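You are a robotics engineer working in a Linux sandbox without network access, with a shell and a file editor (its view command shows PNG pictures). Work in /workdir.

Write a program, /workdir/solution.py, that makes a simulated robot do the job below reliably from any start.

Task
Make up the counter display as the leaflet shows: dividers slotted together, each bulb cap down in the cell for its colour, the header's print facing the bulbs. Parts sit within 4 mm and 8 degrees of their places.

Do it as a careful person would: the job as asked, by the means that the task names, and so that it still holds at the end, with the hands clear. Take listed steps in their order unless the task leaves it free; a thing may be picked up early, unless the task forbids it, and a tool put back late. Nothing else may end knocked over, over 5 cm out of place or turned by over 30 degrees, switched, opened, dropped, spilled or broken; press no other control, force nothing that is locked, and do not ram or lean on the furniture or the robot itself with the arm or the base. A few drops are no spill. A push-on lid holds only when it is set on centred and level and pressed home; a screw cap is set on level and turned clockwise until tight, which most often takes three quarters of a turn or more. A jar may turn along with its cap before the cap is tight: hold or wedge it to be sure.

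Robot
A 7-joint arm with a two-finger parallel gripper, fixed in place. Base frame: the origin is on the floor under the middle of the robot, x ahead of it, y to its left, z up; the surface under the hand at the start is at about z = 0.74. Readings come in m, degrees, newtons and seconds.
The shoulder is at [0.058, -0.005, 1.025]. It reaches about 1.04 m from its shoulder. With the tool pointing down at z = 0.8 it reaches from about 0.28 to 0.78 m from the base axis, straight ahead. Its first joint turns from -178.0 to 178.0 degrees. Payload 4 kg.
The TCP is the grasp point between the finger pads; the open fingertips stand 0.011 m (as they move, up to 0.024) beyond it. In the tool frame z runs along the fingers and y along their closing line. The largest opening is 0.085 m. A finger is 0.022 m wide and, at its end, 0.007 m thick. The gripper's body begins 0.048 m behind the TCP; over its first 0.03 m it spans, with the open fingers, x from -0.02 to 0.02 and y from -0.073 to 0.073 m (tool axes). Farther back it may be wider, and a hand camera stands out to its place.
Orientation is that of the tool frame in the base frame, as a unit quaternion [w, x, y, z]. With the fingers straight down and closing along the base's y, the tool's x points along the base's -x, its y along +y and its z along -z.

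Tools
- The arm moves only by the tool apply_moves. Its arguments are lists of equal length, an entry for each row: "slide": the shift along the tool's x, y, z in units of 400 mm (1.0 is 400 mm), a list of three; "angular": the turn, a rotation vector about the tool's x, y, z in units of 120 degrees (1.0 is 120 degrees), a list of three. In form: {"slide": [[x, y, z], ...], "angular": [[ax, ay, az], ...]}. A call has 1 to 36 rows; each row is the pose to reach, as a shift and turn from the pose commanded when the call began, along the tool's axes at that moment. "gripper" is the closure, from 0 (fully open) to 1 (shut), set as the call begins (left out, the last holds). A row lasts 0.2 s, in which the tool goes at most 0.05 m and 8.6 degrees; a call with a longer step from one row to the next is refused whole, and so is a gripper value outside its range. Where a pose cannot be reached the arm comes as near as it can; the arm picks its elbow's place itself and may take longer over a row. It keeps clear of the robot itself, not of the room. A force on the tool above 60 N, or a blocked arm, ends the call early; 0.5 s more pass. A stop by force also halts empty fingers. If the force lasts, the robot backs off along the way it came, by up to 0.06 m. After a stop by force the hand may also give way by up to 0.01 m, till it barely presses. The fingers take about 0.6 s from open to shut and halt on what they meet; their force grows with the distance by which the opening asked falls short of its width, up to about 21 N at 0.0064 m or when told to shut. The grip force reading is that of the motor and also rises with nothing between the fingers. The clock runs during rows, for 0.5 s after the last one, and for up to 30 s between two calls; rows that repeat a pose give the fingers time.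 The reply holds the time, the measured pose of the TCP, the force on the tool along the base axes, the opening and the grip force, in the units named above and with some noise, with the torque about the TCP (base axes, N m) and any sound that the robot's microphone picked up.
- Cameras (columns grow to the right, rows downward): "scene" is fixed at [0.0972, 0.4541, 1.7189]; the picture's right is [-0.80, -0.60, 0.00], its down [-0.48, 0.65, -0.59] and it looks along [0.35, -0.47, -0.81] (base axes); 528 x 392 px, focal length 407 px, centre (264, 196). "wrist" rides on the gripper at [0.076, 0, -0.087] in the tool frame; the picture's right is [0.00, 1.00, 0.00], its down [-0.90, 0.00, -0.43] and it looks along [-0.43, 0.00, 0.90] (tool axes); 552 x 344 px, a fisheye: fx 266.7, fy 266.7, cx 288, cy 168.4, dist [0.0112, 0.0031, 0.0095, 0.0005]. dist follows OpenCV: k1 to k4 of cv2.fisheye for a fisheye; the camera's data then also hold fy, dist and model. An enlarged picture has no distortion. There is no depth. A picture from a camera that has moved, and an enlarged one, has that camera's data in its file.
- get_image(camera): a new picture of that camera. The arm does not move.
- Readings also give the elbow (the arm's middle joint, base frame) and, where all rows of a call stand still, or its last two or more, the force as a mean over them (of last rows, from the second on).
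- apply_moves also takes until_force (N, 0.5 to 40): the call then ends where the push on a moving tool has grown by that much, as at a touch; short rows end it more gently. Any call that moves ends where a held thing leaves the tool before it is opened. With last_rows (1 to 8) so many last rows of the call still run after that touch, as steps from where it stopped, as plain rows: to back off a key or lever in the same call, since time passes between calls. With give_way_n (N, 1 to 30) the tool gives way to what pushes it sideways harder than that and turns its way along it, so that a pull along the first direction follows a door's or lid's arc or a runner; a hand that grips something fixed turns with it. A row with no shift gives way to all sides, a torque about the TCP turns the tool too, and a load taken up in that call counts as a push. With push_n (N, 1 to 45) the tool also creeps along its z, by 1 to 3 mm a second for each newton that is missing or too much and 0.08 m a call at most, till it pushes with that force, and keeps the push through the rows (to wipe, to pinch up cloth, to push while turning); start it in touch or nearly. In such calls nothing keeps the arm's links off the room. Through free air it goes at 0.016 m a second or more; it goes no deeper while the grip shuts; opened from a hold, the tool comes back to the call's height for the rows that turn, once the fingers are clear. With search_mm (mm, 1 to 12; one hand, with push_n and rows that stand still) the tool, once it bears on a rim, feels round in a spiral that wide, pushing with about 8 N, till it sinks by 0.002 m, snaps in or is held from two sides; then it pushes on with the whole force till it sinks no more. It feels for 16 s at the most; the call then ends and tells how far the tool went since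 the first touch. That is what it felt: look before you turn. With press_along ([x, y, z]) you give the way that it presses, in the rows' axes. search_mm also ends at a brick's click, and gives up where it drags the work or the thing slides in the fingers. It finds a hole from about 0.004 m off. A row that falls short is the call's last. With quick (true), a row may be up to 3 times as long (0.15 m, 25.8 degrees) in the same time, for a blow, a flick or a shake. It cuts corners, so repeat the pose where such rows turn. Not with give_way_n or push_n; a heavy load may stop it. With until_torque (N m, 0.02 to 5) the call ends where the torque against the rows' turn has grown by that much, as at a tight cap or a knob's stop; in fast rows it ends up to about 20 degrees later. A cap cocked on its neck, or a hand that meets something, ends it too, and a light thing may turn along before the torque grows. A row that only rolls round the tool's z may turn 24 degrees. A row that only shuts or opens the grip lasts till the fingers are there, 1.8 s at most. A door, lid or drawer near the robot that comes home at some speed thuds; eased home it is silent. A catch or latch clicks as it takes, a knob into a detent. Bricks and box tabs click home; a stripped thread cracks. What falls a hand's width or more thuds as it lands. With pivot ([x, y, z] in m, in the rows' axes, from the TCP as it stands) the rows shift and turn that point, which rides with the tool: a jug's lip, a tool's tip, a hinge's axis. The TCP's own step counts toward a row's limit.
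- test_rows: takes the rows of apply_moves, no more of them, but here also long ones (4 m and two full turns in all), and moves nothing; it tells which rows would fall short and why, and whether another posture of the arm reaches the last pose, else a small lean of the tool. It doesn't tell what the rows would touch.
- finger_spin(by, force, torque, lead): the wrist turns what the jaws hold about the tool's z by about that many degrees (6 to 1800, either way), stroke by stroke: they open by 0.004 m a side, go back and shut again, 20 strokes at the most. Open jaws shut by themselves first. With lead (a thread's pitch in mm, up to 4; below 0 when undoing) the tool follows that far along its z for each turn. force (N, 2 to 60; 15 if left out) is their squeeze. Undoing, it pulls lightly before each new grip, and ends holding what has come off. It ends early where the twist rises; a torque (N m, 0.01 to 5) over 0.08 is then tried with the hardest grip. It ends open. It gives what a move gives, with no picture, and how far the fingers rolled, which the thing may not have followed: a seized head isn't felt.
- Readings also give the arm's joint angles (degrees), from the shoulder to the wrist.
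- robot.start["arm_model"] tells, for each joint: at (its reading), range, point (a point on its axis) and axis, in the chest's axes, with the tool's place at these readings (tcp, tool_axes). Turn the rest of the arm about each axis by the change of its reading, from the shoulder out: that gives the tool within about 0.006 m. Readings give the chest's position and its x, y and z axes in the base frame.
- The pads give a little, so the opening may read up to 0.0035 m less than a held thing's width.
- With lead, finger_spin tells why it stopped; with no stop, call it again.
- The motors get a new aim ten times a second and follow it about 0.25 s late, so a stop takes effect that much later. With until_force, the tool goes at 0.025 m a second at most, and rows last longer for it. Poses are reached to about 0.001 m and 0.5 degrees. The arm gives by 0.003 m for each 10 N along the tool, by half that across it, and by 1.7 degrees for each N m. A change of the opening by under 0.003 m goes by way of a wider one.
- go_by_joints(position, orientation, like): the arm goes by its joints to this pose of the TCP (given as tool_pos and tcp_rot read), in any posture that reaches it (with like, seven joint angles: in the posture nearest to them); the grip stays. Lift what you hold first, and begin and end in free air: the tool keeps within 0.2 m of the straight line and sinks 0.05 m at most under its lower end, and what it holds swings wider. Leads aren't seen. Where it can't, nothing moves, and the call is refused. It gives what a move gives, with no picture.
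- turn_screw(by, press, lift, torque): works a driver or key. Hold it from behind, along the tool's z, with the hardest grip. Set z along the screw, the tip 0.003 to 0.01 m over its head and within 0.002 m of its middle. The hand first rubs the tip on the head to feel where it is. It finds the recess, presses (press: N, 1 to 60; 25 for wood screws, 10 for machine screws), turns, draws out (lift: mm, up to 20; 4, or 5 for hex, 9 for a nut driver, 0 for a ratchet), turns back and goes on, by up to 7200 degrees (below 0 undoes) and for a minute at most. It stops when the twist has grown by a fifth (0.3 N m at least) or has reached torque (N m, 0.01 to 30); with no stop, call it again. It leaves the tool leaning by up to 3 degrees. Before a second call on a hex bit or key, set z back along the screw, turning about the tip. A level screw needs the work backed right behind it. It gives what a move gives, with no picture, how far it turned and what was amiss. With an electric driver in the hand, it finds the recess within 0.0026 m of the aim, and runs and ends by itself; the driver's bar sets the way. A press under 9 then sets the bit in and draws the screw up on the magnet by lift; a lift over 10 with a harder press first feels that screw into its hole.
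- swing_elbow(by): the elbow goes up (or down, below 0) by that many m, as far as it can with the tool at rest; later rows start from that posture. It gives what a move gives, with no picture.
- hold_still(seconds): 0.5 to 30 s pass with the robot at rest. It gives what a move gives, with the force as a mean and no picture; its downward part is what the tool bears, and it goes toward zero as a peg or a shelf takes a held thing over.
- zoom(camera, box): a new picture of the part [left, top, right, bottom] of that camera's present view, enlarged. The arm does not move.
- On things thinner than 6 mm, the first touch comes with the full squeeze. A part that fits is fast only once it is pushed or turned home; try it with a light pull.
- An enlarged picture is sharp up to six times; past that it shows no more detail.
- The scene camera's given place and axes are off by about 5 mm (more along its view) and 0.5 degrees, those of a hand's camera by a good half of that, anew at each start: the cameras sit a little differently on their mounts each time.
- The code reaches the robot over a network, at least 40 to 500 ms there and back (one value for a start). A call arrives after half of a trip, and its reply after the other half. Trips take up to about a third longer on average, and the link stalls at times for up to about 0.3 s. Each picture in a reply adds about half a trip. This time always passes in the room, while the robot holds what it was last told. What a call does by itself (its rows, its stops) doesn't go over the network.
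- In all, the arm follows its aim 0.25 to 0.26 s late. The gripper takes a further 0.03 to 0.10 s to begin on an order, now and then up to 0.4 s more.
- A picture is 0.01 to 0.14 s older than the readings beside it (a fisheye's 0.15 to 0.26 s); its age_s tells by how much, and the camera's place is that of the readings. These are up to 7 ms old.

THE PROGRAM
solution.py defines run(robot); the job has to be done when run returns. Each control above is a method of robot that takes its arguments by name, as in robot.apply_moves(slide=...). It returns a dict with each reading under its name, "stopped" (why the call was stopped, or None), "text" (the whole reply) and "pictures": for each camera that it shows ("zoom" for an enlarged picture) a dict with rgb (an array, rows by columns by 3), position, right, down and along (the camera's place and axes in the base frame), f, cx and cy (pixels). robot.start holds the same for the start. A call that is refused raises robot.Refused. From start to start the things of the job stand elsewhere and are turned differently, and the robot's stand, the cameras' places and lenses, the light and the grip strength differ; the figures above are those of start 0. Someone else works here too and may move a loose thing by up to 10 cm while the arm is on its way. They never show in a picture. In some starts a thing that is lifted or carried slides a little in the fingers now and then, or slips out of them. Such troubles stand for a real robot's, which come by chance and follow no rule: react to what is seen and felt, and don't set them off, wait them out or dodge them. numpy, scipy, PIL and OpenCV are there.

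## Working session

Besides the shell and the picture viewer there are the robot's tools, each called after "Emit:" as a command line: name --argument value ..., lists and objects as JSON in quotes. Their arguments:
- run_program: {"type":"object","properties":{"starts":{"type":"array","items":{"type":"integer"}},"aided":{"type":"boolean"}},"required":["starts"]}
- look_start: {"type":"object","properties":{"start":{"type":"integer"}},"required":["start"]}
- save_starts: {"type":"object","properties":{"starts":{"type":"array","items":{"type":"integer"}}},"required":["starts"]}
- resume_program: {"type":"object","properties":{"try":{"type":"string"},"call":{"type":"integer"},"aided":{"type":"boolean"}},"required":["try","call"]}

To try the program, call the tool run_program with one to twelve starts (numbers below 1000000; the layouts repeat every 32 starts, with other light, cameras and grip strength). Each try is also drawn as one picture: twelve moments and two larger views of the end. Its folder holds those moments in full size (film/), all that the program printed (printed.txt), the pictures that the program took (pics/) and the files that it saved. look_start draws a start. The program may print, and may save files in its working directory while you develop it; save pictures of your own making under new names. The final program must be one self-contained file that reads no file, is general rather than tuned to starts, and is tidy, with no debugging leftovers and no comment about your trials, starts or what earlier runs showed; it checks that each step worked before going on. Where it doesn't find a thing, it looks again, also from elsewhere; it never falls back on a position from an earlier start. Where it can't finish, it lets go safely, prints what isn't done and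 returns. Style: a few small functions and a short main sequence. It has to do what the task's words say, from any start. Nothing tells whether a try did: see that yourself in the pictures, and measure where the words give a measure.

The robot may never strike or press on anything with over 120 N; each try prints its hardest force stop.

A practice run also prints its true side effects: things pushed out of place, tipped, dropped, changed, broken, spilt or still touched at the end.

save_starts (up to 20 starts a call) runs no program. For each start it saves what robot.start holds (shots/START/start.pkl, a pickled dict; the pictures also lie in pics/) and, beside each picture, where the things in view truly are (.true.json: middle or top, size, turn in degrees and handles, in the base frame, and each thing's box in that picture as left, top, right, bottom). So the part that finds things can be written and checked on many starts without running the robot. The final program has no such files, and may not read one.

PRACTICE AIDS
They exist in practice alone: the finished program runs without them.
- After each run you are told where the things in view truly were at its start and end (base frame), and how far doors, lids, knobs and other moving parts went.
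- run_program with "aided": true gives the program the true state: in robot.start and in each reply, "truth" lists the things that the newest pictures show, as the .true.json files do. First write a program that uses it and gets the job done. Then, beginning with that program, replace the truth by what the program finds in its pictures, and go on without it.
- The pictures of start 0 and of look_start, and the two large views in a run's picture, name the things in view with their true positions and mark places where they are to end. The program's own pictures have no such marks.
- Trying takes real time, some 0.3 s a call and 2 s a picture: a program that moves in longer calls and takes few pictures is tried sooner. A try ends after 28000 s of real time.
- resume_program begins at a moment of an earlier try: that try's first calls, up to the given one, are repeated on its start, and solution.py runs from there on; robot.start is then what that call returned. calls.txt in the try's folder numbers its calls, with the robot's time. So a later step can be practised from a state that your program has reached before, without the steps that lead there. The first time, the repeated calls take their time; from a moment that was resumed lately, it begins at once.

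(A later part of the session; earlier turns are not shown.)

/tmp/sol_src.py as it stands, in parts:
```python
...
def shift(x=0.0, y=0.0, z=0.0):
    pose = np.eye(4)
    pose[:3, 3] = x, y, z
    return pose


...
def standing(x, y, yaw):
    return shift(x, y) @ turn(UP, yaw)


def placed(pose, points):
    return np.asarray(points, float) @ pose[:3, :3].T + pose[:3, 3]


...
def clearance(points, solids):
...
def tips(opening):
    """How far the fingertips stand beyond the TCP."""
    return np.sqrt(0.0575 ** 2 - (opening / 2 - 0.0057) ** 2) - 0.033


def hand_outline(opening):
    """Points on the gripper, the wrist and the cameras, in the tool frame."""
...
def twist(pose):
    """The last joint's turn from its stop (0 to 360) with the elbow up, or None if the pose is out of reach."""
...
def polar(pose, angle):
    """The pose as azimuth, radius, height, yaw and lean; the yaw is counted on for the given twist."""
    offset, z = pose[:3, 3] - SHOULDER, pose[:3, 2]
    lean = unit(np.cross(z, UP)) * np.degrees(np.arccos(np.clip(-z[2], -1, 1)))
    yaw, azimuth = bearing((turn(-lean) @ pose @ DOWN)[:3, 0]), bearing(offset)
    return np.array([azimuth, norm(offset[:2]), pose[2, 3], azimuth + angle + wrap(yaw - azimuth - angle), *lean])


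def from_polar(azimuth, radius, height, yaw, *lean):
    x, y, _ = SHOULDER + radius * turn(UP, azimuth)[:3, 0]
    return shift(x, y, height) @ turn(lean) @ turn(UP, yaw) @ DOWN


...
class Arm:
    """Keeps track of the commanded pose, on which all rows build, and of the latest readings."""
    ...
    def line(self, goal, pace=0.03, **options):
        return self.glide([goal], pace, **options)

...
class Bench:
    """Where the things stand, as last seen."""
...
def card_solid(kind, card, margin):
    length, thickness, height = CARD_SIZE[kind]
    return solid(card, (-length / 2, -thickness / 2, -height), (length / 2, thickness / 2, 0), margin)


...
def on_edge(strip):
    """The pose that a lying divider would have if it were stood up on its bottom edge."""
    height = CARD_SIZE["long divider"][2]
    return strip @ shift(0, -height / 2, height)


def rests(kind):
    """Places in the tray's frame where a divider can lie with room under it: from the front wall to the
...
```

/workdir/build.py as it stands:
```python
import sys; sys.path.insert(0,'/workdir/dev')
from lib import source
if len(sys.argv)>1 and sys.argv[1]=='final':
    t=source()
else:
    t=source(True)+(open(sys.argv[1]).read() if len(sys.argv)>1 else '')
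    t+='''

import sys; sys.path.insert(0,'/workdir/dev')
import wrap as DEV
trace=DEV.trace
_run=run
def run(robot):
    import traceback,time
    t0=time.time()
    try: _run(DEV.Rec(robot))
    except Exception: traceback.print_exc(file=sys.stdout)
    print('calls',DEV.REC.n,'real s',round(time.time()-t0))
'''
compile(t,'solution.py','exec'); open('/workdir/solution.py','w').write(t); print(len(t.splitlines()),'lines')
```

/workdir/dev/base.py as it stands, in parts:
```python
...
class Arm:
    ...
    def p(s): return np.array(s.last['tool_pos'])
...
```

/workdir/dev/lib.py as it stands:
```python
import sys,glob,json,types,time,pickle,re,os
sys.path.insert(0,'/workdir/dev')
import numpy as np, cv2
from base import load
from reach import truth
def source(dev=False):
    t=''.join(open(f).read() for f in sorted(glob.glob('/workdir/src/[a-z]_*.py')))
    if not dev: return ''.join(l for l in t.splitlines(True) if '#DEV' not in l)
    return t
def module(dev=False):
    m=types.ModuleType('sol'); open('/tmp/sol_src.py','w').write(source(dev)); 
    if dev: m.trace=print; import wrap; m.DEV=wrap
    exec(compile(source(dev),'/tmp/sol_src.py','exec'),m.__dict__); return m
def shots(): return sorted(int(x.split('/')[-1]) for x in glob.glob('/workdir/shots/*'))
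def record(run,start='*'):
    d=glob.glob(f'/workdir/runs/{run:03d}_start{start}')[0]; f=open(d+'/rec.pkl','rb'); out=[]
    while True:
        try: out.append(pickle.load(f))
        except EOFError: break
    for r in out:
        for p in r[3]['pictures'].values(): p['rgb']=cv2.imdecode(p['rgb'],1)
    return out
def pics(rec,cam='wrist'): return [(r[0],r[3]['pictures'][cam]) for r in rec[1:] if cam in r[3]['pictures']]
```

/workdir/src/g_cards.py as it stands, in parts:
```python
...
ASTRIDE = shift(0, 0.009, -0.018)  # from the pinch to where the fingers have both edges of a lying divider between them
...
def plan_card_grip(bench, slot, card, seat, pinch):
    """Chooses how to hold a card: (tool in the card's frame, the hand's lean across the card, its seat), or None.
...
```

```bash
cd /workdir; grep -n "NOTE\|TRUE\|from slot\|short of\|held\|seated ends\|GRIP" runs/062_start1014/log.txt | grep -v "higher look" | cut -c1-190 | sed -n 10,75p
```

```text
54:GRIP (np.float64(-0.124), 0, 20, 0, 0) 20.755772781981282
55:NOTE edge plan (np.float64(-0.124), 0, 20, 0, 0) [12.4, 4.3, 4.1, 0.0, 0.0, 0.0]
59:NOTE edge grip off [-0.0002  0.0012  0.0005]
66:   held None tray [-0.0002 -0.0003]
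68:NOTE flipped
75:NOTE strip 0.88 [ 0.479 -0.03   0.792] top toward 178 slope 4.3
76:   TRUE strip err mm [-0.4  0.4 -0.8] {'name': 'long divider', 'centre': [0.479, -0.03, 0.791], 'size': [0.254, 0.003, 0.026], 'yaw': 88.0, 'tilt': 89, 'foot_top_z': [0.778, 0.803]}
77:GRIP (np.float64(0.06499999999999997), 0, -35, -45, 180) 87.83620473521265
96:   held None tray [0.0002 0.0003]
97:   TRUE held divider moved in hand mm (tool axes) [-0.5 -0.7 -1.8] left after look None tilt 0
101:   short of seat 0.0034508476505752395
108:   seated ends [0.2 0.8]
113:   from slot [-0.  -2.3  0. ]
114:GRIP (np.float64(-0.052000000000000005), 0, 0, 18, 180) 15.295553411746772
119:   TRUE card err mm [ 0.9 -0.1  0. ] yaw 0.1 tilt 0
124:NOTE test drop long divider 0.006
127:NOTE card slipped
136:NOTE strip 0.8 [0.639 0.306 0.758] top toward -169 slope -0.3
137:   TRUE strip err mm [ 0.5  0.8 -3.7] {'name': 'long divider', 'centre': [0.638, 0.306, 0.754], 'size': [0.254, 0.003, 0.026], 'yaw': -79.0, 'tilt': 112, 'foot_top_z': [0.748, 0.76]}
138:GRIP (np.float64(0.03899999999999998), 180, -25, -45, 0) 76.91182478324367
139:GRIP (np.float64(-0.124), -24, 8, 0, 0) 25.46666666666667
140:NOTE edge plan (np.float64(-0.124), -24, 8, 0, 0) [12.4, 13.1, 0.0, 0.0, 0.0, 0.0]
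143:NOTE edge grip off [-0.0014 -0.0001 -0.0007]
149:   held None tray [ 0.0001 -0.0008]
151:NOTE flipped
158:NOTE strip 0.87 [ 0.48  -0.03   0.791] top toward 178 slope 4.1
159:   TRUE strip err mm [-1.   0.9 -1.3] {'name': 'long divider', 'centre': [0.479, -0.031, 0.79], 'size': [0.254, 0.003, 0.026], 'yaw': -92.0, 'tilt': 89, 'foot_top_z': [0.778, 0.803]}
160:GRIP (np.float64(0.06499999999999997), 0, -35, -45, 180) 99.1623162350972
171:NOTE strip 0.87 [ 0.48  -0.031  0.792] top toward 178 slope 5.4
172:   TRUE strip err mm [ 1.3 -0.  -1.9] {'name': 'long divider', 'centre': [0.48, -0.03, 0.79], 'size': [0.254, 0.003, 0.026], 'yaw': -92.0, 'tilt': 89, 'foot_top_z': [0.778, 0.803]}
173:GRIP (np.float64(0.05199999999999996), 180, -25, -45, 0) 76.62300550168722
174:GRIP (np.float64(0.0), 0, 12, 0, 0) 3.67394039744206e-15
175:NOTE edge plan (np.float64(0.0), 0, 12, 0, 0) [0.0, 0.0, 0.0, 0.0, 0.0, 0.0]
178:NOTE edge grip off [ 0.0003 -0.0011 -0.0004]
184:   held None tray [-0.0002  0.0016]
185:   TRUE held divider moved in hand mm (tool axes) [ -3.    0.5 -11.8] left after look None tilt 101
192:NOTE strip 0.87 [ 0.469 -0.029  0.792] top toward -173 slope 4.4
193:   TRUE strip err mm [-0.4  1.1 -1.1] {'name': 'long divider', 'centre': [0.468, -0.029, 0.791], 'size': [0.254, 0.003, 0.026], 'yaw': -83.0, 'tilt': 90, 'foot_top_z': [0.778, 0.803]}
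194:GRIP (np.float64(0.03899999999999998), 180, -25, -45, 0) 77.18795657775806
208:NOTE strip 0.86 [ 0.469 -0.028  0.791] top toward -173 slope 4.3
209:   TRUE strip err mm [-0.5  0.6 -0.4] {'name': 'long divider', 'centre': [0.468, -0.029, 0.791], 'size': [0.254, 0.003, 0.026], 'yaw': -83.0, 'tilt': 90, 'foot_top_z': [0.778, 0.803]}
210:GRIP (np.float64(0.03899999999999998), 180, -25, -45, 0) 76.91268110989964
211:GRIP (np.float64(0.0), 0, 12, 0, 0) 3.67394039744206e-15
212:NOTE edge plan (np.float64(0.0), 0, 12, 0, 0) [0.0, 0.0, 0.0, 0.0, 0.0, 0.0]
217:NOTE edge grip off [-0.0001 -0.0008 -0.    ]
223:   held None tray [0. 0.]
224:   TRUE held divider moved in hand mm (tool axes) [ -0.7   0.4 -12.1] left after look None tilt 102
231:NOTE strip 0.84 [ 0.47  -0.032  0.792] top toward -173 slope 4.6
232:   TRUE strip err mm [-0.1  0.7 -1.9] {'name': 'long divider', 'centre': [0.469, -0.032, 0.79], 'size': [0.254, 0.003, 0.026], 'yaw': -83.0, 'tilt': 90, 'foot_top_z': [0.778, 0.803]}
233:GRIP (np.float64(0.03899999999999998), 180, -25, -45, 0) 79.98900707925058
247:NOTE strip 0.87 [ 0.469 -0.031  0.792] top toward -173 slope 3.8
248:   TRUE strip err mm [-1.2  0.5 -1.7] {'name': 'long divider', 'centre': [0.469, -0.032, 0.79], 'size': [0.254, 0.003, 0.026], 'yaw': -83.0, 'tilt': 90, 'foot_top_z': [0.778, 0.803]}
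249:GRIP (np.float64(0.03899999999999998), 180, -25, -45, 0) 76.91271357658705
250:GRIP (np.float64(0.0), 0, 12, 0, 0) 3.67394039744206e-15
251:NOTE edge plan (np.float64(0.0), 0, 12, 0, 0) [0.0, 0.0, 0.0, 0.0, 0.0, 0.0]
254:NOTE edge grip off [ 0.0006  0.0006 -0.0002]
260:   held None tray [0.0001 0.0001]
261:   TRUE held divider moved in hand mm (tool axes) [  1.4   0.1 -12.4] left after look None tilt 102
268:NOTE strip 0.86 [ 0.47  -0.031  0.792] top toward -173 slope 3.9
269:   TRUE strip err mm [-1.   0.4 -1.6] {'name': 'long divider', 'centre': [0.47, -0.032, 0.79], 'size': [0.254, 0.003, 0.026], 'yaw': -83.0, 'tilt': 90, 'foot_top_z': [0.778, 0.803]}
270:GRIP (np.float64(0.05199999999999996), 180, -25, -45, 0) 76.60472658620154
284:NOTE strip 0.87 [ 0.471 -0.031  0.792] top toward -173 slope 3.8
285:   TRUE strip err mm [-0.6  0.6 -1.8] {'name': 'long divider', 'centre': [0.47, -0.032, 0.79], 'size': [0.254, 0.003, 0.026], 'yaw': -83.0, 'tilt': 90, 'foot_top_z': [0.778, 0.803]}
286:GRIP (np.float64(0.03899999999999998), 180, -25, -45, 0) 76.91258899036146
287:GRIP (np.float64(0.0), 0, 12, 0, 0) 3.67394039744206e-15
288:NOTE edge plan (np.float64(0.0), 0, 12, 0, 0) [0.0, 0.0, 0.0, 0.0, 0.0, 0.0]
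```

```bash
cd /workdir; sed -n 362,412p runs/062_start1006/log.txt | sed 's/np.float64//g' | cut -c1-330
```

```text
   TRUE strip err mm [-0.3 -1.  -1.1] {'name': 'short divider', 'centre': [0.437, 0.479, 0.789], 'size': [0.184, 0.003, 0.026], 'yaw': -56.0, 'tilt': 90, 'foot_top_z': [0.788, 0.791]}
GRIP (0.014, 180, 0, -45, 180) 41.491916490871716
  #225 apply_moves {'gripper': 0.635, 'rows': 19} t=538.1 p=[0.3975, 0.4686, 0.8333] F=[-0.7, 0.7, 0.3] T=[-0.02, 0.0, 0.0] w=0.031 g=0.2 j=[60, 40, -7, 120, 128, 33, -63]  
  #226 apply_moves {'until_force': 4.0, 'rows': 10} t=540.8 p=[0.4209, 0.4854, 0.7986] F=[1.3, -0.3, -0.2] T=[0.0, -0.01, -0.01] w=0.031 g=0.1 j=[58, 47, -8, 115, 132, 34, -64]  
  #227 apply_moves {'rows': 2} t=541.9 p=[0.4208, 0.4854, 0.799] F=[0.1, 0.2, -0.4] T=[-0.01, 0.0, 0.0] w=0.031 g=0.1 j=[58, 47, -8, 115, 132, 34, -64]  
  #228 apply_moves {'rows': 2} t=543.1 p=[0.4213, 0.4865, 0.7991] F=[0.1, 0.3, -0.2] T=[-0.03, 0.0, -0.01] w=0.031 g=0.2 j=[58, 47, -8, 115, 132, 34, -64]  
  #229 apply_moves {'gripper': 0.788, 'rows': 1} t=544.3 p=[0.4215, 0.4867, 0.7996] F=[1.1, 1.1, 1.3] T=[0.02, -0.03, 0.0] w=0.0185 g=0.8 j=[58, 47, -8, 115, 132, 34, -64]  
  #230 apply_moves {'rows': 4} t=545.8 p=[0.4209, 0.4857, 0.7994] F=[0.9, 0.9, 0.4] T=[-0.03, 0.0, -0.01] w=0.0178 g=0.7 j=[58, 47, -8, 115, 132, 34, -64]  
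  #231 apply_moves {'gripper': 0.841, 'rows': 1} t=546.9 p=[0.4212, 0.4857, 0.8012] F=[0.5, 1.4, 2.4] T=[0.03, -0.08, 0.0] w=0.0136 g=1.7 j=[58, 47, -8, 115, 132, 34, -64]  
  #232 apply_moves {'rows': 4} t=548.4 p=[0.422, 0.4867, 0.8009] F=[0.3, -0.7, 2.8] T=[0.06, -0.04, -0.03] w=0.0136 g=0.5 j=[58, 47, -8, 115, 132, 34, -64]  
  #233 apply_moves {'gripper': 0.894, 'rows': 1} t=549.5 p=[0.4217, 0.4866, 0.8006] F=[-0.5, -0.2, 0.3] T=[-0.02, -0.01, -0.01] w=0.0093 g=0.6 j=[58, 47, -8, 115, 132, 34, -64]  
  #234 apply_moves {'rows': 4} t=551.0 p=[0.4234, 0.487, 0.8017] F=[-0.1, 0.4, 0.6] T=[0.02, 0.0, -0.03] w=0.0093 g=0.1 j=[58, 47, -8, 114, 132, 34, -64]  
  #235 apply_moves {'gripper': 0.941, 'rows': 1} t=552.1 p=[0.4237, 0.4872, 0.8025] F=[0.8, 1.0, 1.6] T=[0.05, 0.01, 0.0] w=0.0039 g=1.8 j=[58, 46, -8, 114, 132, 34, -64]  
  #236 apply_moves {'rows': 4} t=553.6 p=[0.424, 0.4883, 0.8036] F=[0.6, 1.1, 0.3] T=[0.03, 0.0, -0.03] w=0.0032 g=0.6 j=[58, 46, -8, 114, 131, 33, -63]  
  #237 apply_moves {'rows': 9} t=557.1 p=[0.4369, 0.4959, 0.8115] F=[-0.8, 0.2, 0.3] T=[-0.02, 0.02, 0.01] w=0.0041 g=0.1 j=[72, 60, 45, 64, 139, -70, -85]  
  #238 apply_moves {'until_force': 4.0, 'rows': 4} t=558.6 p=[0.4405, 0.4965, 0.8298] F=[-0.1, 0.3, 1.1] T=[0.0, -0.03, 0.03] w=0.0041 g=0.0 j=[72, 59, 46, 62, 140, -73, -86]  
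  #239 apply_moves {'gripper': 1.0, 'rows': 1} t=559.7 p=[0.4401, 0.4965, 0.83] F=[-1.6, -0.5, 1.1] T=[-0.06, 0.03, -0.02] w=0.003 g=18.0 j=[72, 59, 46, 62, 140, -73, -86]  
  #240 apply_moves {'rows': 7} t=561.8 p=[0.4389, 0.4975, 0.8603] F=[0.6, -0.6, 0.0] T=[0.0, 0.05, 0.0] w=0.0023 g=17.5 j=[72, 57, 47, 60, 141, -76, -87]  
NOTE untangle [71.7, 57.3, 46.6, 60.4, 141.0, -76.1, -86.6]
  #241 apply_moves {'rows': 7} t=563.9 p=[0.4386, 0.4976, 0.9704] F=[-0.6, 0.4, -0.3] T=[0.01, 0.01, 0.02] w=0.0023 g=17.2 j=[70, 52, 49, 49, 144, -91, -91]  
  #242 apply_moves {'rows': 10} t=566.6 p=[0.3325, 0.3572, 1.0822] F=[0.0, 0.8, 0.5] T=[0.01, 0.01, 0.02] w=0.0023 g=18.1 j=[89, 25, 58, 78, 159, -88, -88]  
  #243 apply_moves {'rows': 5} t=568.5 p=[0.3524, 0.3812, 1.0506] F=[0.0, 0.5, -0.1] T=[0.03, 0.0, -0.01] w=0.0023 g=17.0 j=[85, 30, 56, 77, 155, -86, -87]  
  #244 apply_moves {'rows': 5} t=570.4 p=[0.3702, 0.4047, 1.0212] F=[0.1, -0.5, 0.1] T=[0.01, -0.01, 0.01] w=0.0023 g=17.3 j=[82, 35, 54, 74, 152, -84, -86]  
  #245 apply_moves {'rows': 8} t=572.9 p=[0.3155, 0.333, 1.1] F=[0.3, 0.0, 0.7] T=[0.04, 0.01, -0.03] w=0.0023 g=17.4 j=[94, 20, 60, 81, 163, -89, -90]  
  #246 apply_moves {'rows': 17} t=577.3 p=[0.3699, 0.4071, 1.0118] F=[0.4, 0.5, -0.4] T=[-0.01, 0.02, -0.01] w=0.0023 g=17.9 j=[88, 67, 114, 76, 108, -118, -175]  out of reach, approached as far as the arm can: row 16 (row 16: joint 6, 7 at its end (1 is at the shoulder); short by 0.004 m and 4.0 degrees)
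  #247 get_image {'camera': 'wrist'} t=None p=None F=None T=None w=None g=None j=[]  taken
   tray fit [-0.0006  0.0004  0.0593] [ 18.  15.  24.  22. 131.] [ 18.  15.  24.  22. 131.]
   end 1 False -2.7 0.35057807 0.08841048926115035
   held [-0.0017  0.     -0.    ] tray [-0.0006  0.0004]
   TRUE held divider moved in hand mm (tool axes) [-2.1 -0.3  6.2] left after look [-0.3 -0.3  6.2] tilt 4
  #248 apply_moves {'until_force': 4.0, 'rows': 36} t=578.8 p=[0.3702, 0.406, 1.0072] F=[0.7, -1.2, -0.5] T=[-0.01, 0.02, -0.03] w=0.0023 g=17.4 j=[88, 68, 114, 76, 108, -117, -175]  out of reach, approached as far as the arm can: row 2 (row 2: joint 6, 7 at its end (1 is at the shoulder); short by 0.006 m and 2.0 degrees)
   short of seat 0.2058716690307847
  #249 apply_moves {'rows': 4} t=580.4 p=[0.3706, 0.4031, 1.0199] F=[0.8, -0.4, 0.0] T=[0.03, -0.02, -0.01] w=0.0023 g=17.7 j=[88, 66, 114, 76, 109, -118, -175]  
NOTE untangle [87.9, 66.3, 114.3, 75.7, 108.8, -117.5, -175.4]
  #250 apply_moves {'rows': 4} t=581.3 p=[0.3706, 0.4031, 1.0198] F=[0.9, 0.5, 0.4] T=[0.03, 0.01, -0.02] w=0.0023 g=17.4 j=[88, 66, 114, 76, 109, -118, -175]  out of reach, approached as far as the arm can: row 1 (row 1: joint 6, 7 at its end (1 is at the shoulder); short by 0.006 m and 0.0 degrees)
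  #251 apply_moves {'rows': 6} t=583.2 p=[0.3356, 0.3561, 1.0811] F=[-0.1, -0.1, 0.5] T=[0.01, -0.03, -0.01] w=0.0023 g=17.1 j=[95, 53, 111, 79, 125, -113, -175]  
  #252 apply_moves {'rows': 5} t=585.1 p=[0.3527, 0.3811, 1.0513] F=[1.2, 0.3, -0.3] T=[0.0, 0.01, -0.01] w=0.0023 g=17.3 j=[92, 59, 111, 78, 118, -114, -175]  
  #253 apply_moves {'rows': 5} t=587.0 p=[0.372, 0.4037, 1.0206] F=[0.4, -0.5, 0.7] T=[0.03, -0.01, 0.01] w=0.0023 g=17.2 j=[88, 66, 114, 75, 109, -118, -176]  
  #254 apply_moves {'rows': 8} t=589.5 p=[0.3145, 0.333, 1.1002] F=[0.4, 0.0, -0.5] T=[-0.02, -0.02, 0.0] w=0.0023 g=16.9 j=[99, 51, 115, 82, 128, -114, -172]  
  #255 apply_moves {'rows': 12} t=590.8 p=[0.3237, 0.3441, 1.0819] F=[-0.1, -0.1, -0.4] T=[0.01, -0.03, 0.02] w=0.0023 g=17.1 j=[95, 57, 118, 82, 123, -118, -175]  out of reach, approached as far as the arm can: row 2 (row 2: joint 6, 7 at its end (1 is at the shoulder); short by 0.018 m and 5.0 degrees)
  #256 get_image {'camera': 'wrist'} t=None p=None F=None T=None w=None g=None j=[]  taken
   tray fit [-0.0002  0.      0.0236] [ 13.  13.  24.  21. 127.] [ 13.  13.  24.  22. 128.]
   end 1 False -0.7 0.34289724 -0.1535498648881912
   held [0.0003 0.     0.    ] tray [-0.0002  0.    ]
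   TRUE held divider moved in hand mm (tool axes) [-0.2 -0.4  5.6] left after look [-0.4 -0.4  5.6] tilt 4
  #257 apply_moves {'until_force': 4.0, 'rows': 36} t=592.3 p=[0.3268, 0.3446, 1.0778] F=[0.2, 0.5, -0.7] T=[0.0, 0.02, -0.01] w=0.0023 g=17.7 j=[95, 57, 118, 83, 122, -117, -176]  out of reach, approached as far as the arm can: row 2 (row 2: joint 6, 7 at its end (1 is at the shoulder); short by 0.006 m and 1.0 degrees)
   short of seat 0.2764904100617531
  #258 apply_moves {'rows': 4} t=593.4 p=[0.3271, 0.3433, 1.0832] F=[0.7, 0.3, 0.3] T=[0.01, 0.0, 0.0] w=0.0023 g=18.3 j=[95, 57, 118, 82, 122, -117, -176]  out of reach, approached as far as the arm can: row 2 (row 2: joint 6, 7 at its end (1 is at the shoulder); short by 0.01 m and 0.0 degrees)
NOTE untangle [95.0, 56.7, 118.0, 82.0, 122.3, -117.2, -175.7]
  #259 apply_moves {'rows': 4} t=594.5 p=[0.3263, 0.3434, 1.0869] F=[0.2, 0.2, 0.8] T=[0.0, 0.01, 0.02] w=0.0023 g=17.5 j=[95, 56, 118, 82, 123, -117, -176]  out of reach, approached as far as the arm can: row 2 (row 2: joint 6, 7 at its end (1 is at the shoulder); short by 0.006 m and 0.0 degrees)
  #260 apply_moves {'rows': 4} t=596.8 p=[0.3362, 0.3525, 1.0742] F=[-0.6, 0.5, -1.0] T=[0.02, -0.05, 0.02] w=0.0023 g=17.3 j=[94, 59, 118, 81, 120, -118, -176]  
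```

```bash
cd /workdir; sed -n '158,170p;192,208p' runs/062_start1014/log.txt | sed 's/np.float64//g' | cut -c1-330
```

```text
NOTE strip 0.87 [ 0.48  -0.03   0.791] top toward 178 slope 4.1
   TRUE strip err mm [-1.   0.9 -1.3] {'name': 'long divider', 'centre': [0.479, -0.031, 0.79], 'size': [0.254, 0.003, 0.026], 'yaw': -92.0, 'tilt': 89, 'foot_top_z': [0.778, 0.803]}
GRIP ((0.06499999999999997), 0, -35, -45, 180) 99.1623162350972
  #100 apply_moves {'gripper': 0.635, 'rows': 21} t=213.1 p=[0.4502, -0.006, 0.8234] F=[0.2, 0.6, -0.1] T=[0.0, 0.02, 0.01] w=0.031 g=0.0 j=[-32, 50, 15, 138, -95, 69, 61]  
  #101 apply_moves {'until_force': 4.0, 'rows': 10} t=215.2 p=[0.4645, 0.0074, 0.8113] F=[0.0, -0.3, -0.1] T=[-0.01, 0.01, 0.0] w=0.031 g=0.0 j=[-29, 52, 13, 137, -99, 69, 62] stopped in row 7: the force on the tool changed by as much as was asked; the commanded pose now lies on the row's line, as far along as the tool got stopp
  #102 apply_moves {'gripper': 0.635, 'rows': 1} t=215.9 p=[0.4644, 0.0073, 0.8114] F=[0.8, -0.2, -0.5] T=[0.01, -0.01, 0.01] w=0.031 g=0.2 j=[-29, 52, 13, 137, -99, 69, 62]  
  #103 apply_moves {'rows': 5} t=217.5 p=[0.4463, -0.0107, 0.8476] F=[0.3, 1.1, -0.1] T=[-0.01, 0.04, 0.0] w=0.031 g=0.1 j=[-33, 45, 16, 138, -91, 69, 57]  
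  #104 apply_moves {'rows': 20} t=222.1 p=[0.4358, -0.0112, 1.021] F=[-1.1, -1.4, 0.4] T=[0.02, -0.01, 0.0] w=0.031 g=0.0 j=[2, 11, 5, 99, -1, 70, 14]  
  #105 get_image {'camera': 'wrist'} t=None p=None F=None T=None w=None g=None j=[]  taken
   stray 0.8148678 [ 0.4793 -0.0289  0.79  ]
  #106 apply_moves {'rows': 6} t=225.9 p=[0.4472, -0.0269, 0.9286] F=[-0.9, -0.7, -0.5] T=[-0.01, 0.01, 0.03] w=0.031 g=0.1 j=[1, 18, 7, 108, -3, 54, 6]  
  #107 get_image {'camera': 'wrist'} t=None p=None F=None T=None w=None g=None j=[]  taken
   strip fit [-0.0066 -0.0007  0.0018 -5.4513 -1.1991  0.0171] [1. 1. 1. 1.] [np.float32(0.5205835), np.float32(0.031817228)]
NOTE strip 0.87 [ 0.469 -0.029  0.792] top toward -173 slope 4.4
   TRUE strip err mm [-0.4  1.1 -1.1] {'name': 'long divider', 'centre': [0.468, -0.029, 0.791], 'size': [0.254, 0.003, 0.026], 'yaw': -83.0, 'tilt': 90, 'foot_top_z': [0.778, 0.803]}
GRIP ((0.03899999999999998), 180, -25, -45, 0) 77.18795657775806
  #119 apply_moves {'gripper': 0.635, 'rows': 19} t=257.5 p=[0.4364, -0.0313, 0.9709] F=[0.4, -1.0, 0.0] T=[-0.02, 0.02, 0.0] w=0.0317 g=0.0 j=[-5, 8, 23, 121, -38, 50, -72]  
  #120 apply_moves {'gripper': 0.635, 'rows': 23} t=262.8 p=[0.434, -0.0254, 0.8265] F=[-0.2, 0.3, -0.2] T=[-0.02, 0.02, 0.04] w=0.0317 g=0.0 j=[-29, 46, 23, 139, -92, 69, -115]  
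  #121 apply_moves {'until_force': 4.0, 'rows': 10} t=264.4 p=[0.4428, -0.0177, 0.8175] F=[0.8, -0.4, 0.9] T=[0.02, -0.02, 0.01] w=0.0312 g=0.1 j=[-27, 48, 21, 139, -95, 69, -114] stopped in row 5: the force on the tool changed by as much as was asked; the commanded pose now lies on the row's line, as far along as the tool got s
  #122 apply_moves {'gripper': 0.635, 'rows': 1} t=265.2 p=[0.4427, -0.0178, 0.8173] F=[0.9, -0.1, 1.3] T=[0.0, -0.02, -0.02] w=0.0312 g=0.1 j=[-27, 48, 21, 139, -95, 69, -114]  
  #123 apply_moves {'rows': 5} t=266.8 p=[0.4256, -0.0341, 0.8542] F=[-0.4, -0.4, 1.2] T=[0.04, -0.01, 0.05] w=0.0315 g=0.0 j=[-30, 40, 24, 139, -86, 69, -120]  
  #124 apply_moves {'rows': 20} t=271.5 p=[0.4206, -0.0354, 0.9946] F=[-0.7, 0.2, -1.2] T=[0.01, 0.0, -0.02] w=0.0315 g=0.0 j=[-11, 4, 18, 120, -36, 54, -78]  
  #125 apply_moves {'rows': 17} t=275.5 p=[0.4164, -0.0365, 1.0189] F=[-0.6, -0.7, 0.4] T=[-0.03, 0.05, 0.01] w=0.0315 g=0.1 j=[-4, 8, 4, 103, -3, 68, 8]  
  #126 apply_moves {'rows': 4} t=276.9 p=[0.4159, -0.0366, 1.0213] F=[0.6, 0.2, -0.2] T=[0.0, 0.0, 0.05] w=0.0315 g=0.0 j=[-4, 9, 3, 102, -1, 70, 18]  
  #127 get_image {'camera': 'wrist'} t=None p=None F=None T=None w=None g=None j=[]  taken
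   stray 0.8168884 [ 0.4681 -0.0226  0.79  ]
  #128 apply_moves {'rows': 6} t=280.6 p=[0.4362, -0.0262, 0.928] F=[0.5, 0.1, -0.6] T=[-0.02, -0.04, 0.02] w=0.0315 g=0.1 j=[-2, 18, 3, 109, -1, 54, 13]  
  #129 get_image {'camera': 'wrist'} t=None p=None F=None T=None w=None g=None j=[]  taken
   strip fit [-0.0039  0.0001  0.0014 -4.3021 -0.8514  0.0198] [1.     1.     1.     0.9583] [np.float32(0.4972437), np.float32(0.022601306)]
NOTE strip 0.86 [ 0.469 -0.028  0.791] top toward -173 slope 4.3
```

```bash
cd /workdir; grep -n -i "refus\|go_by" runs/062_start1006/calls.txt | cut -c1-420 | head -14; grep -c "NOTE untangle" runs/0[4-6]*/log.txt | grep -v ":0" | wc -l; grep -l "NOTE untangle" runs/04[4-9]*/log.txt runs/050*/log.txt | wc -l; ls -d runs/04[4-9]* runs/050* | wc -l; cat dev/wrap.py | sed -n 1,60p; cat dev/resume2.py
```

```text
3:3 21.0 s go_by_joints
113:113 269.3 s go_by_joints
153:153 380.9 s go_by_joints
20
8
57
import cv2,pickle,sys,time,numpy as np
np.set_printoptions(precision=4,suppress=True,linewidth=200)
LOG=None; REC=None
def trace(*a):
    global LOG
    if LOG is None: LOG=open('log.txt','w')
    print(*a,file=LOG,flush=True)
def truth(name=''):
    return [t for t in (REC.truth if REC else []) if name in t['name']]
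class Rec:
    def __init__(s,robot):
        global REC; REC=s
        s._r=robot; s.start=robot.start; s.Refused=robot.Refused; s.n=0; s.f=open('rec.pkl','wb'); s._save('start',{},robot.start); s.truth=robot.start.get('truth',[]); s.t0=time.time()
    def _save(s,name,kw,r):
        q={k:v for k,v in r.items() if k!='pictures'}; q['pictures']={c:{k:(v if k!='rgb' else cv2.imencode('.png',v)[1]) for k,v in p.items()} for c,p in r.get('pictures',{}).items()}
        pickle.dump((s.n,name,kw,q),s.f); s.f.flush()
    def __getattr__(s,name):
        f=getattr(s._r,name)
        def call(**kw):
            r=f(**kw); s.n+=1; s._save(name,kw,r)
            if r.get('truth'): s.truth=r['truth']
            extra=[x for x in r['text'].split('\n') if x.split(':')[0] not in ('clock','tool_pos','tcp_rot','force','torque','gripper_width','grip_force','joint angles','elbow','chest position','chest axes','mean force','truth') and 'joints allow' not in x and x.strip()]
            o={k:(round(v,3) if isinstance(v,float) else v) for k,v in kw.items() if k not in('slide','angular')}
            if 'slide' in kw: o['rows']=len(kw['slide'])
            trace(f"  #{s.n} {name} {o} t={r.get('clock')} p={r.get('tool_pos')} F={r.get('force')} T={r.get('torque')} w={r.get('gripper_width')} g={r.get('grip_force')} j={[round(x) for x in r.get('joint angles',[])]}",r.get('stopped') or '',' | '.join(extra)[:300])
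            return r
        return call
def near(name,p):
    T=truth(name)
    return min(T,key=lambda t:np.linalg.norm(np.array(t['centre'])-p)) if T else None
def card(c,kind):
    if c is None: return
    h=0.075 if kind=='header' else 0.013; m=c[:3,3]-c[:3,2]*h; t=near(kind,m)
    if t: trace('   TRUE card err mm',np.round((np.array(t['centre'])-m)@c[:3,:3]*1000,1),'yaw',round((t['yaw']-np.degrees(np.arctan2(c[1,0],c[0,0]))+90)%180-90,1),'tilt',t['tilt'])
def bulb(b,miss):
    m=b[:3,3]-b[:3,2]*0.014; t=near('bulb',m); tilt=round(np.degrees(np.arccos(min(1,b[2,2]))))
    if tilt: trace('NOTE lying bulb at',b[:3,3].round(3),'cap toward',round(np.degrees(np.arctan2(-b[1,2],-b[0,2]))))
    trace('   low look miss',None if miss is None else (miss*1000).round(1),'z',b[2,3].round(4))
    if t and np.linalg.norm(np.array(t['centre'])-m)<0.02: trace('   TRUE bulb err mm',np.round((np.array(t['centre'])-m)*1000,1),'tilt',t['tilt'],'yaw',t['yaw'])
def held(tool,h,seen):
    c=tool@h; t=near('',c[:3,3]-[0,0,0.014] if h[2,3]>-1 else 0)
    for name,dz in (('divider',0.013),('header',0.075),('bulb',0.014)):
        m=c[:3,3]-c[:3,2]*dz; t=near(name,m)
        if t and np.linalg.norm(np.array(t['centre'])-m)<0.02:
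            trace('   TRUE held',name,'moved in hand mm (tool axes)',np.round((np.array(t['centre'])-m)@tool[:3,:3]*1000,1),'left after look',None if seen is None else np.round((np.array(t['centre'])-seen[:3,3]+seen[:3,2]*dz)@tool[:3,:3]*1000,1),'tilt',t['tilt'])
def strip(score,c,kind):
    if c is None: trace('   strip none',score); return
    t=near(kind,c[:3,3]); trace('NOTE strip',round(float(score),2),c[:3,3].round(3),'top toward',round(np.degrees(np.arctan2(c[1,1],c[0,1]))),'slope',round(np.degrees(c[2,0]),1))
    if t: trace('   TRUE strip err mm',np.round((np.array(t['centre'])-c[:3,3])@c[:3,:3]*1000,1),t)
"""resume2.py dir x y yaw cards_done [steps] -> dev/x_resume.py (starts with a search for a stray)"""
from lib import *
m=module(); d=sys.argv[1]; x,y,yaw=map(float,sys.argv[2:5]); cards=int(sys.argv[5]); steps=int(sys.argv[6]) if len(sys.argv)>6 else 1
P=[load(f) for f in sorted(glob.glob(f'/workdir/runs/{d}/pics/*wrist.png'))]
cal=[m.View(p) for p in P[2:6]]
tray,mount=m.fit_tray(cal,m.standing(x,y,yaw)@m.shift(0,-0.0037),np.zeros(6),slack=1.0,reaches=(9,4,2,2)); gains=m.colour_gains(cal,tray)
V=[m.View(p,mount,gains) for p in P[:16]]
i,(plan,leaflet)=next((i,f) for i,f in ((i,m.read_plan(V[i])) for i in range(6,12)) if f)
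v=V[i+2]; rack=m.search_rack(v,list(m.RACK_SLOTS)[:-1],v.origin[:2],0.25,np.arange(0,360,1),0.002)[0][1]
rack=max(rack,rack@m.turn(m.UP,180),key=lambda r:m.print_share(V[i+1],r@m.in_rack(0.125)))
c=m.fit_card(V[i+3],'long divider',rack@m.in_rack(0.042)); c=m.fit_ends(V[i+3],'long divider',c); rack=c@m.inv(m.in_rack(0.042))
A=lambda a:'np.array(%r)'%np.round(a,5).tolist()
print(rack[:2,3],m.bearing(rack[:,0]))
open('/workdir/dev/x_resume.py','w').write(f'''

_take_card = take_card
def take_card(*a, first=[1]):
    return first.pop() and None if first else _take_card(*a)


def run(robot):
    bench = Bench(Arm(robot)); arm = bench.arm
    arm.mount, arm.gains, bench.tray, bench.rack, bench.plan = {A(mount)}, {A(gains)}, {A(tray)}, {A(rack)}, {plan}
    face = {A(leaflet)} @ shift(z=PLAN_HEIGHT) @ turn(X, -LEAFLET_LEAN)
    arm.keep_off = [solid(face, (-0.342, 0, -0.045), (0.078, 0.15, 0.257), 0.008)]
    top = FLOOR + CARD_SIZE["long divider"][2]
    jobs = [(slot, shift(0, y, top)) for slot, y in ((0.042, CELL / 2), (0.084, -CELL / 2))]
    jobs += [(slot, shift(x, 0, top) @ turn(UP, 90)) for slot, x in ((0.0, -CELL), (-0.042, 0), (-0.084, CELL))]
    for slot, seat in jobs[:{cards}]:
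        bench.slots.remove(slot); bench.seated.append((RACK_SLOTS[slot], seat))
    try:
        for job in jobs[{cards}:][:{steps}]: set_card(bench, *job)
    except Unfinished as e:
        print('UNFINISHED', e)
''')
```

```bash
cd /workdir; cat > dev/x_unt.py <<'E'


def run(robot):
    arm = Arm(robot)
    print(arm.joints, arm.pose.round(3))
    azimuth, _, _, yaw, *_ = polar(arm.pose, 180)
    pose = from_polar(azimuth, 0.45, 1.08, yaw, 0, 0, 0)
    arm.line(shift(*(pose - arm.pose)[:3, 3]) @ arm.pose)
    print(arm.joints, azimuth, yaw, twist(pose))
    for dyaw in (0, 45, -45, 90, -90, 135, -135, 180):
      for radius, height in ((0.45, 1.08), (0.45, 1.0), (0.36, 1.08)):
        pose = from_polar(azimuth, radius, height, yaw + dyaw, 0, 0, 0)
        quaternion = np.roll(Rotation.from_matrix(pose[:3, :3]).as_quat(), 1)
        try:
            r = robot.go_by_joints(position=list(pose[:3, 3]), orientation=list(quaternion), like=[azimuth, 20, 0, 80, 0, 80, twist(pose) - 180])
            print('OK', dyaw, radius, height, r['joint angles'], r['gripper_width']); return
        except robot.Refused as e:
            print(dyaw, radius, height, round(twist(pose)), e)
E
python build.py dev/x_unt.py
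```

```text
1632 lines
```

Emit:
resume_program --try "062_start1006" --call 241

```text
start 1006: the program ran to its end; ended at 571 s after 3 calls; force stops 0; side effects: none; picture: runs/063_start1006/film.png
truly, at the start (base frame, m): display tray middle [0.382, 0.456, 0.769], turned 45.0 degrees; long divider middle [0.166, 0.707, 0.761], turned -24.0 degrees; long divider middle [0.183, 0.745, 0.761], turned -24.0 degrees; short divider middle [0.116, 0.591, 0.761], turned -24.0 degrees; short divider middle [0.133, 0.63, 0.761], turned -24.0 degrees; short divider middle [0.15, 0.668, 0.761], turned -24.0 degrees; header card middle [0.199, 0.781, 0.823], turned -24.0 degrees; yellow party bulb middle [0.598, 0.312, 0.776], turned 72.0 degrees; blue party bulb middle [0.732, 0.099, 0.776], turned 112.0 degrees; green party bulb middle [0.726, 0.32, 0.776], turned 100.0 degrees; red party bulb middle [0.665, -0.001, 0.776], turned -103.0 degrees; blue party bulb middle [0.573, 0.169, 0.78], turned -45.0 degrees; green party bulb middle [0.495, 0.058, 0.776], turned -51.0 degrees; red party bulb middle [0.158, 0.42, 0.776], turned -32.0 degrees; yellow party bulb middle [0.23, 0.295, 0.776], turned -20.0 degrees; green party bulb middle [0.406, 0.251, 0.776], turned -44.0 degrees
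truly, at the end (base frame, m): display tray middle [0.382, 0.455, 0.769], turned 45.0 degrees; long divider middle [0.363, 0.475, 0.775], turned 45.0 degrees; long divider middle [0.174, 0.713, 0.757], turned -23.0 degrees; short divider middle [0.107, 0.582, 0.761], turned -27.0 degrees; short divider middle [0.427, 0.479, 0.787], turned -51.0 degrees; short divider middle [0.338, 0.412, 0.785], turned -46.0 degrees; header card middle [0.201, 0.768, 0.823], turned -27.0 degrees; yellow party bulb middle [0.598, 0.312, 0.776], turned 72.0 degrees; green party bulb middle [0.726, 0.32, 0.776], turned 100.0 degrees; red party bulb middle [0.665, -0.001, 0.776], turned -103.0 degrees; green party bulb middle [0.495, 0.058, 0.776], turned -51.0 degrees; red party bulb middle [0.158, 0.42, 0.776], turned -32.0 degrees; yellow party bulb middle [0.23, 0.295, 0.776], turned -20.0 degrees; green party bulb middle [0.406, 0.251, 0.776], turned -44.0 degrees; red party bulb middle [0.563, 0.401, 0.776], turned 6.0 degrees; yellow party bulb middle [0.413, 0.081, 0.776], turned -36.0 degrees
[70.6, 49.8, 49.4, 49.6, 144.3, -91.9, -91.1] [[-0.562  0.827  0.003  0.429]
 [ 0.827  0.562  0.005  0.491]
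 [ 0.003  0.005 -1.     0.992]
 [ 0.     0.     0.     1.   ]]
[89.6, 24.7, 58.1, 78.7, 159.0, -87.5, -89.0] 53.05921947517657 304.20545793810476 251.14623846292815
0 0.45 1.08 251 it found no way there; nothing moved
OK 0 0.45 1.0 [48.3, 21.8, -6.8, 88.2, 3.0, 70.1, 68.6] 0.0001
calls 2 real s 8
```

```bash
cd /workdir; ls dev; cat > dev/t_lying.py <<'E'
from lib import *
m=module()
class A: keep_off=[]; opening=0.03
b=m.Bench(A()); b.tray=m.standing(0.43,-0.037,7)@m.shift(0,-0.0035); b.rack=m.standing(0.571,0.296,-79)
top=m.FLOOR+0.026; b.slots.remove(0.042); b.seated.append(('long divider',m.shift(0,0.031,top)))
seat=m.shift(0,-0.031,top)
hand=m.hand_outline(0.031)
e=m.tips(0.031)
dense=np.array([(x,s*(0.0155+y),e-z) for x in np.linspace(-.011,.011,23) for s in (1,-1) for y in np.linspace(0,.007,4) for z in np.linspace(0,.033,34)])
for i,r in enumerate(m.rests('long divider')):
    card=m.on_edge(b.tray@r); p=m.plan_card_grip(b,0.084,card,seat,'lying')
    if p:
        pick=card@p[1]@m.ASTRIDE@p[0]; S=[m.card_solid('long divider',b.tray@b.seated[0][1],0)]
        print(i,'sparse',round(m.clearance(m.placed(pick,hand),S)*1e3,1),'dense',round(m.clearance(m.placed(pick,dense),S)*1e3,1))
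    else: print(i,None)
E
python dev/t_lying.py 2>&1 | sed 's/np.float64//g'; grep -n "def module" -A14 dev/lib.py
```

```text
__pycache__
base.py
cal1.py
col.py
div1.py
ed.py
endsheet.py
ev.py
lib.py
mk_bulbs.py
mk_held.py
mock.py
reach.py
resume.py
resume2.py
sheet.py
t_a.py
t_b.py
t_card.py
t_cards_end.py
t_cast.py
t_cast2.py
t_end.py
t_fall.py
t_find.py
t_findtray.py
t_finger.py
t_full.py
t_green.py
t_grope.py
t_held.py
t_leaf.py
t_lean.py
t_lying.py
t_pad.py
t_print.py
t_prof.py
t_scene.py
t_scene2.py
t_scene3.py
t_slips.py
t_spot.py
t_spotdiv.py
t_stray.py
t_stray2.py
t_strips.py
t_strips2.py
t_tilt.py
t_tilthist.py
t_told.py
t_track.py
t_tray.py
t_wb.py
wrap.py
x_cards.py
x_drop.py
x_drop2.py
x_drop3.py
x_flip.py
x_header.py
x_pinch.py
x_resume.py
x_scan.py
x_start.py
x_survey.py
x_tilt.py
x_unt.py
0 sparse -1.0 dense -1.3
1 sparse 5.7 dense 12.9
2 sparse -1.0 dense -0.2
3 sparse 1.6 dense 2.2
4 sparse 9.1 dense 11.8
5 sparse 5.0 dense 24.5
6 sparse -0.6 dense 5.3
7 sparse 6.0 dense 7.2
10:def module(dev=False):
11-    m=types.ModuleType('sol'); open('/tmp/sol_src.py','w').write(source(dev)); 
12-    if dev: m.trace=print; import wrap; m.DEV=wrap
13-    exec(compile(source(dev),'/tmp/sol_src.py','exec'),m.__dict__); return m
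14-def shots(): return sorted(int(x.split('/')[-1]) for x in glob.glob('/workdir/shots/*'))
15-def record(run,start='*'):
16-    d=glob.glob(f'/workdir/runs/{run:03d}_start{start}')[0]; f=open(d+'/rec.pkl','rb'); out=[]
17-    while True:
18-        try: out.append(pickle.load(f))
19-        except EOFError: break
20-    for r in out:
21-        for p in r[3]['pictures'].values(): p['rgb']=cv2.imdecode(p['rgb'],1)
22-    return out
23-def pics(rec,cam='wrist'): return [(r[0],r[3]['pictures'][cam]) for r in rec[1:] if cam in r[3]['pictures']]
```

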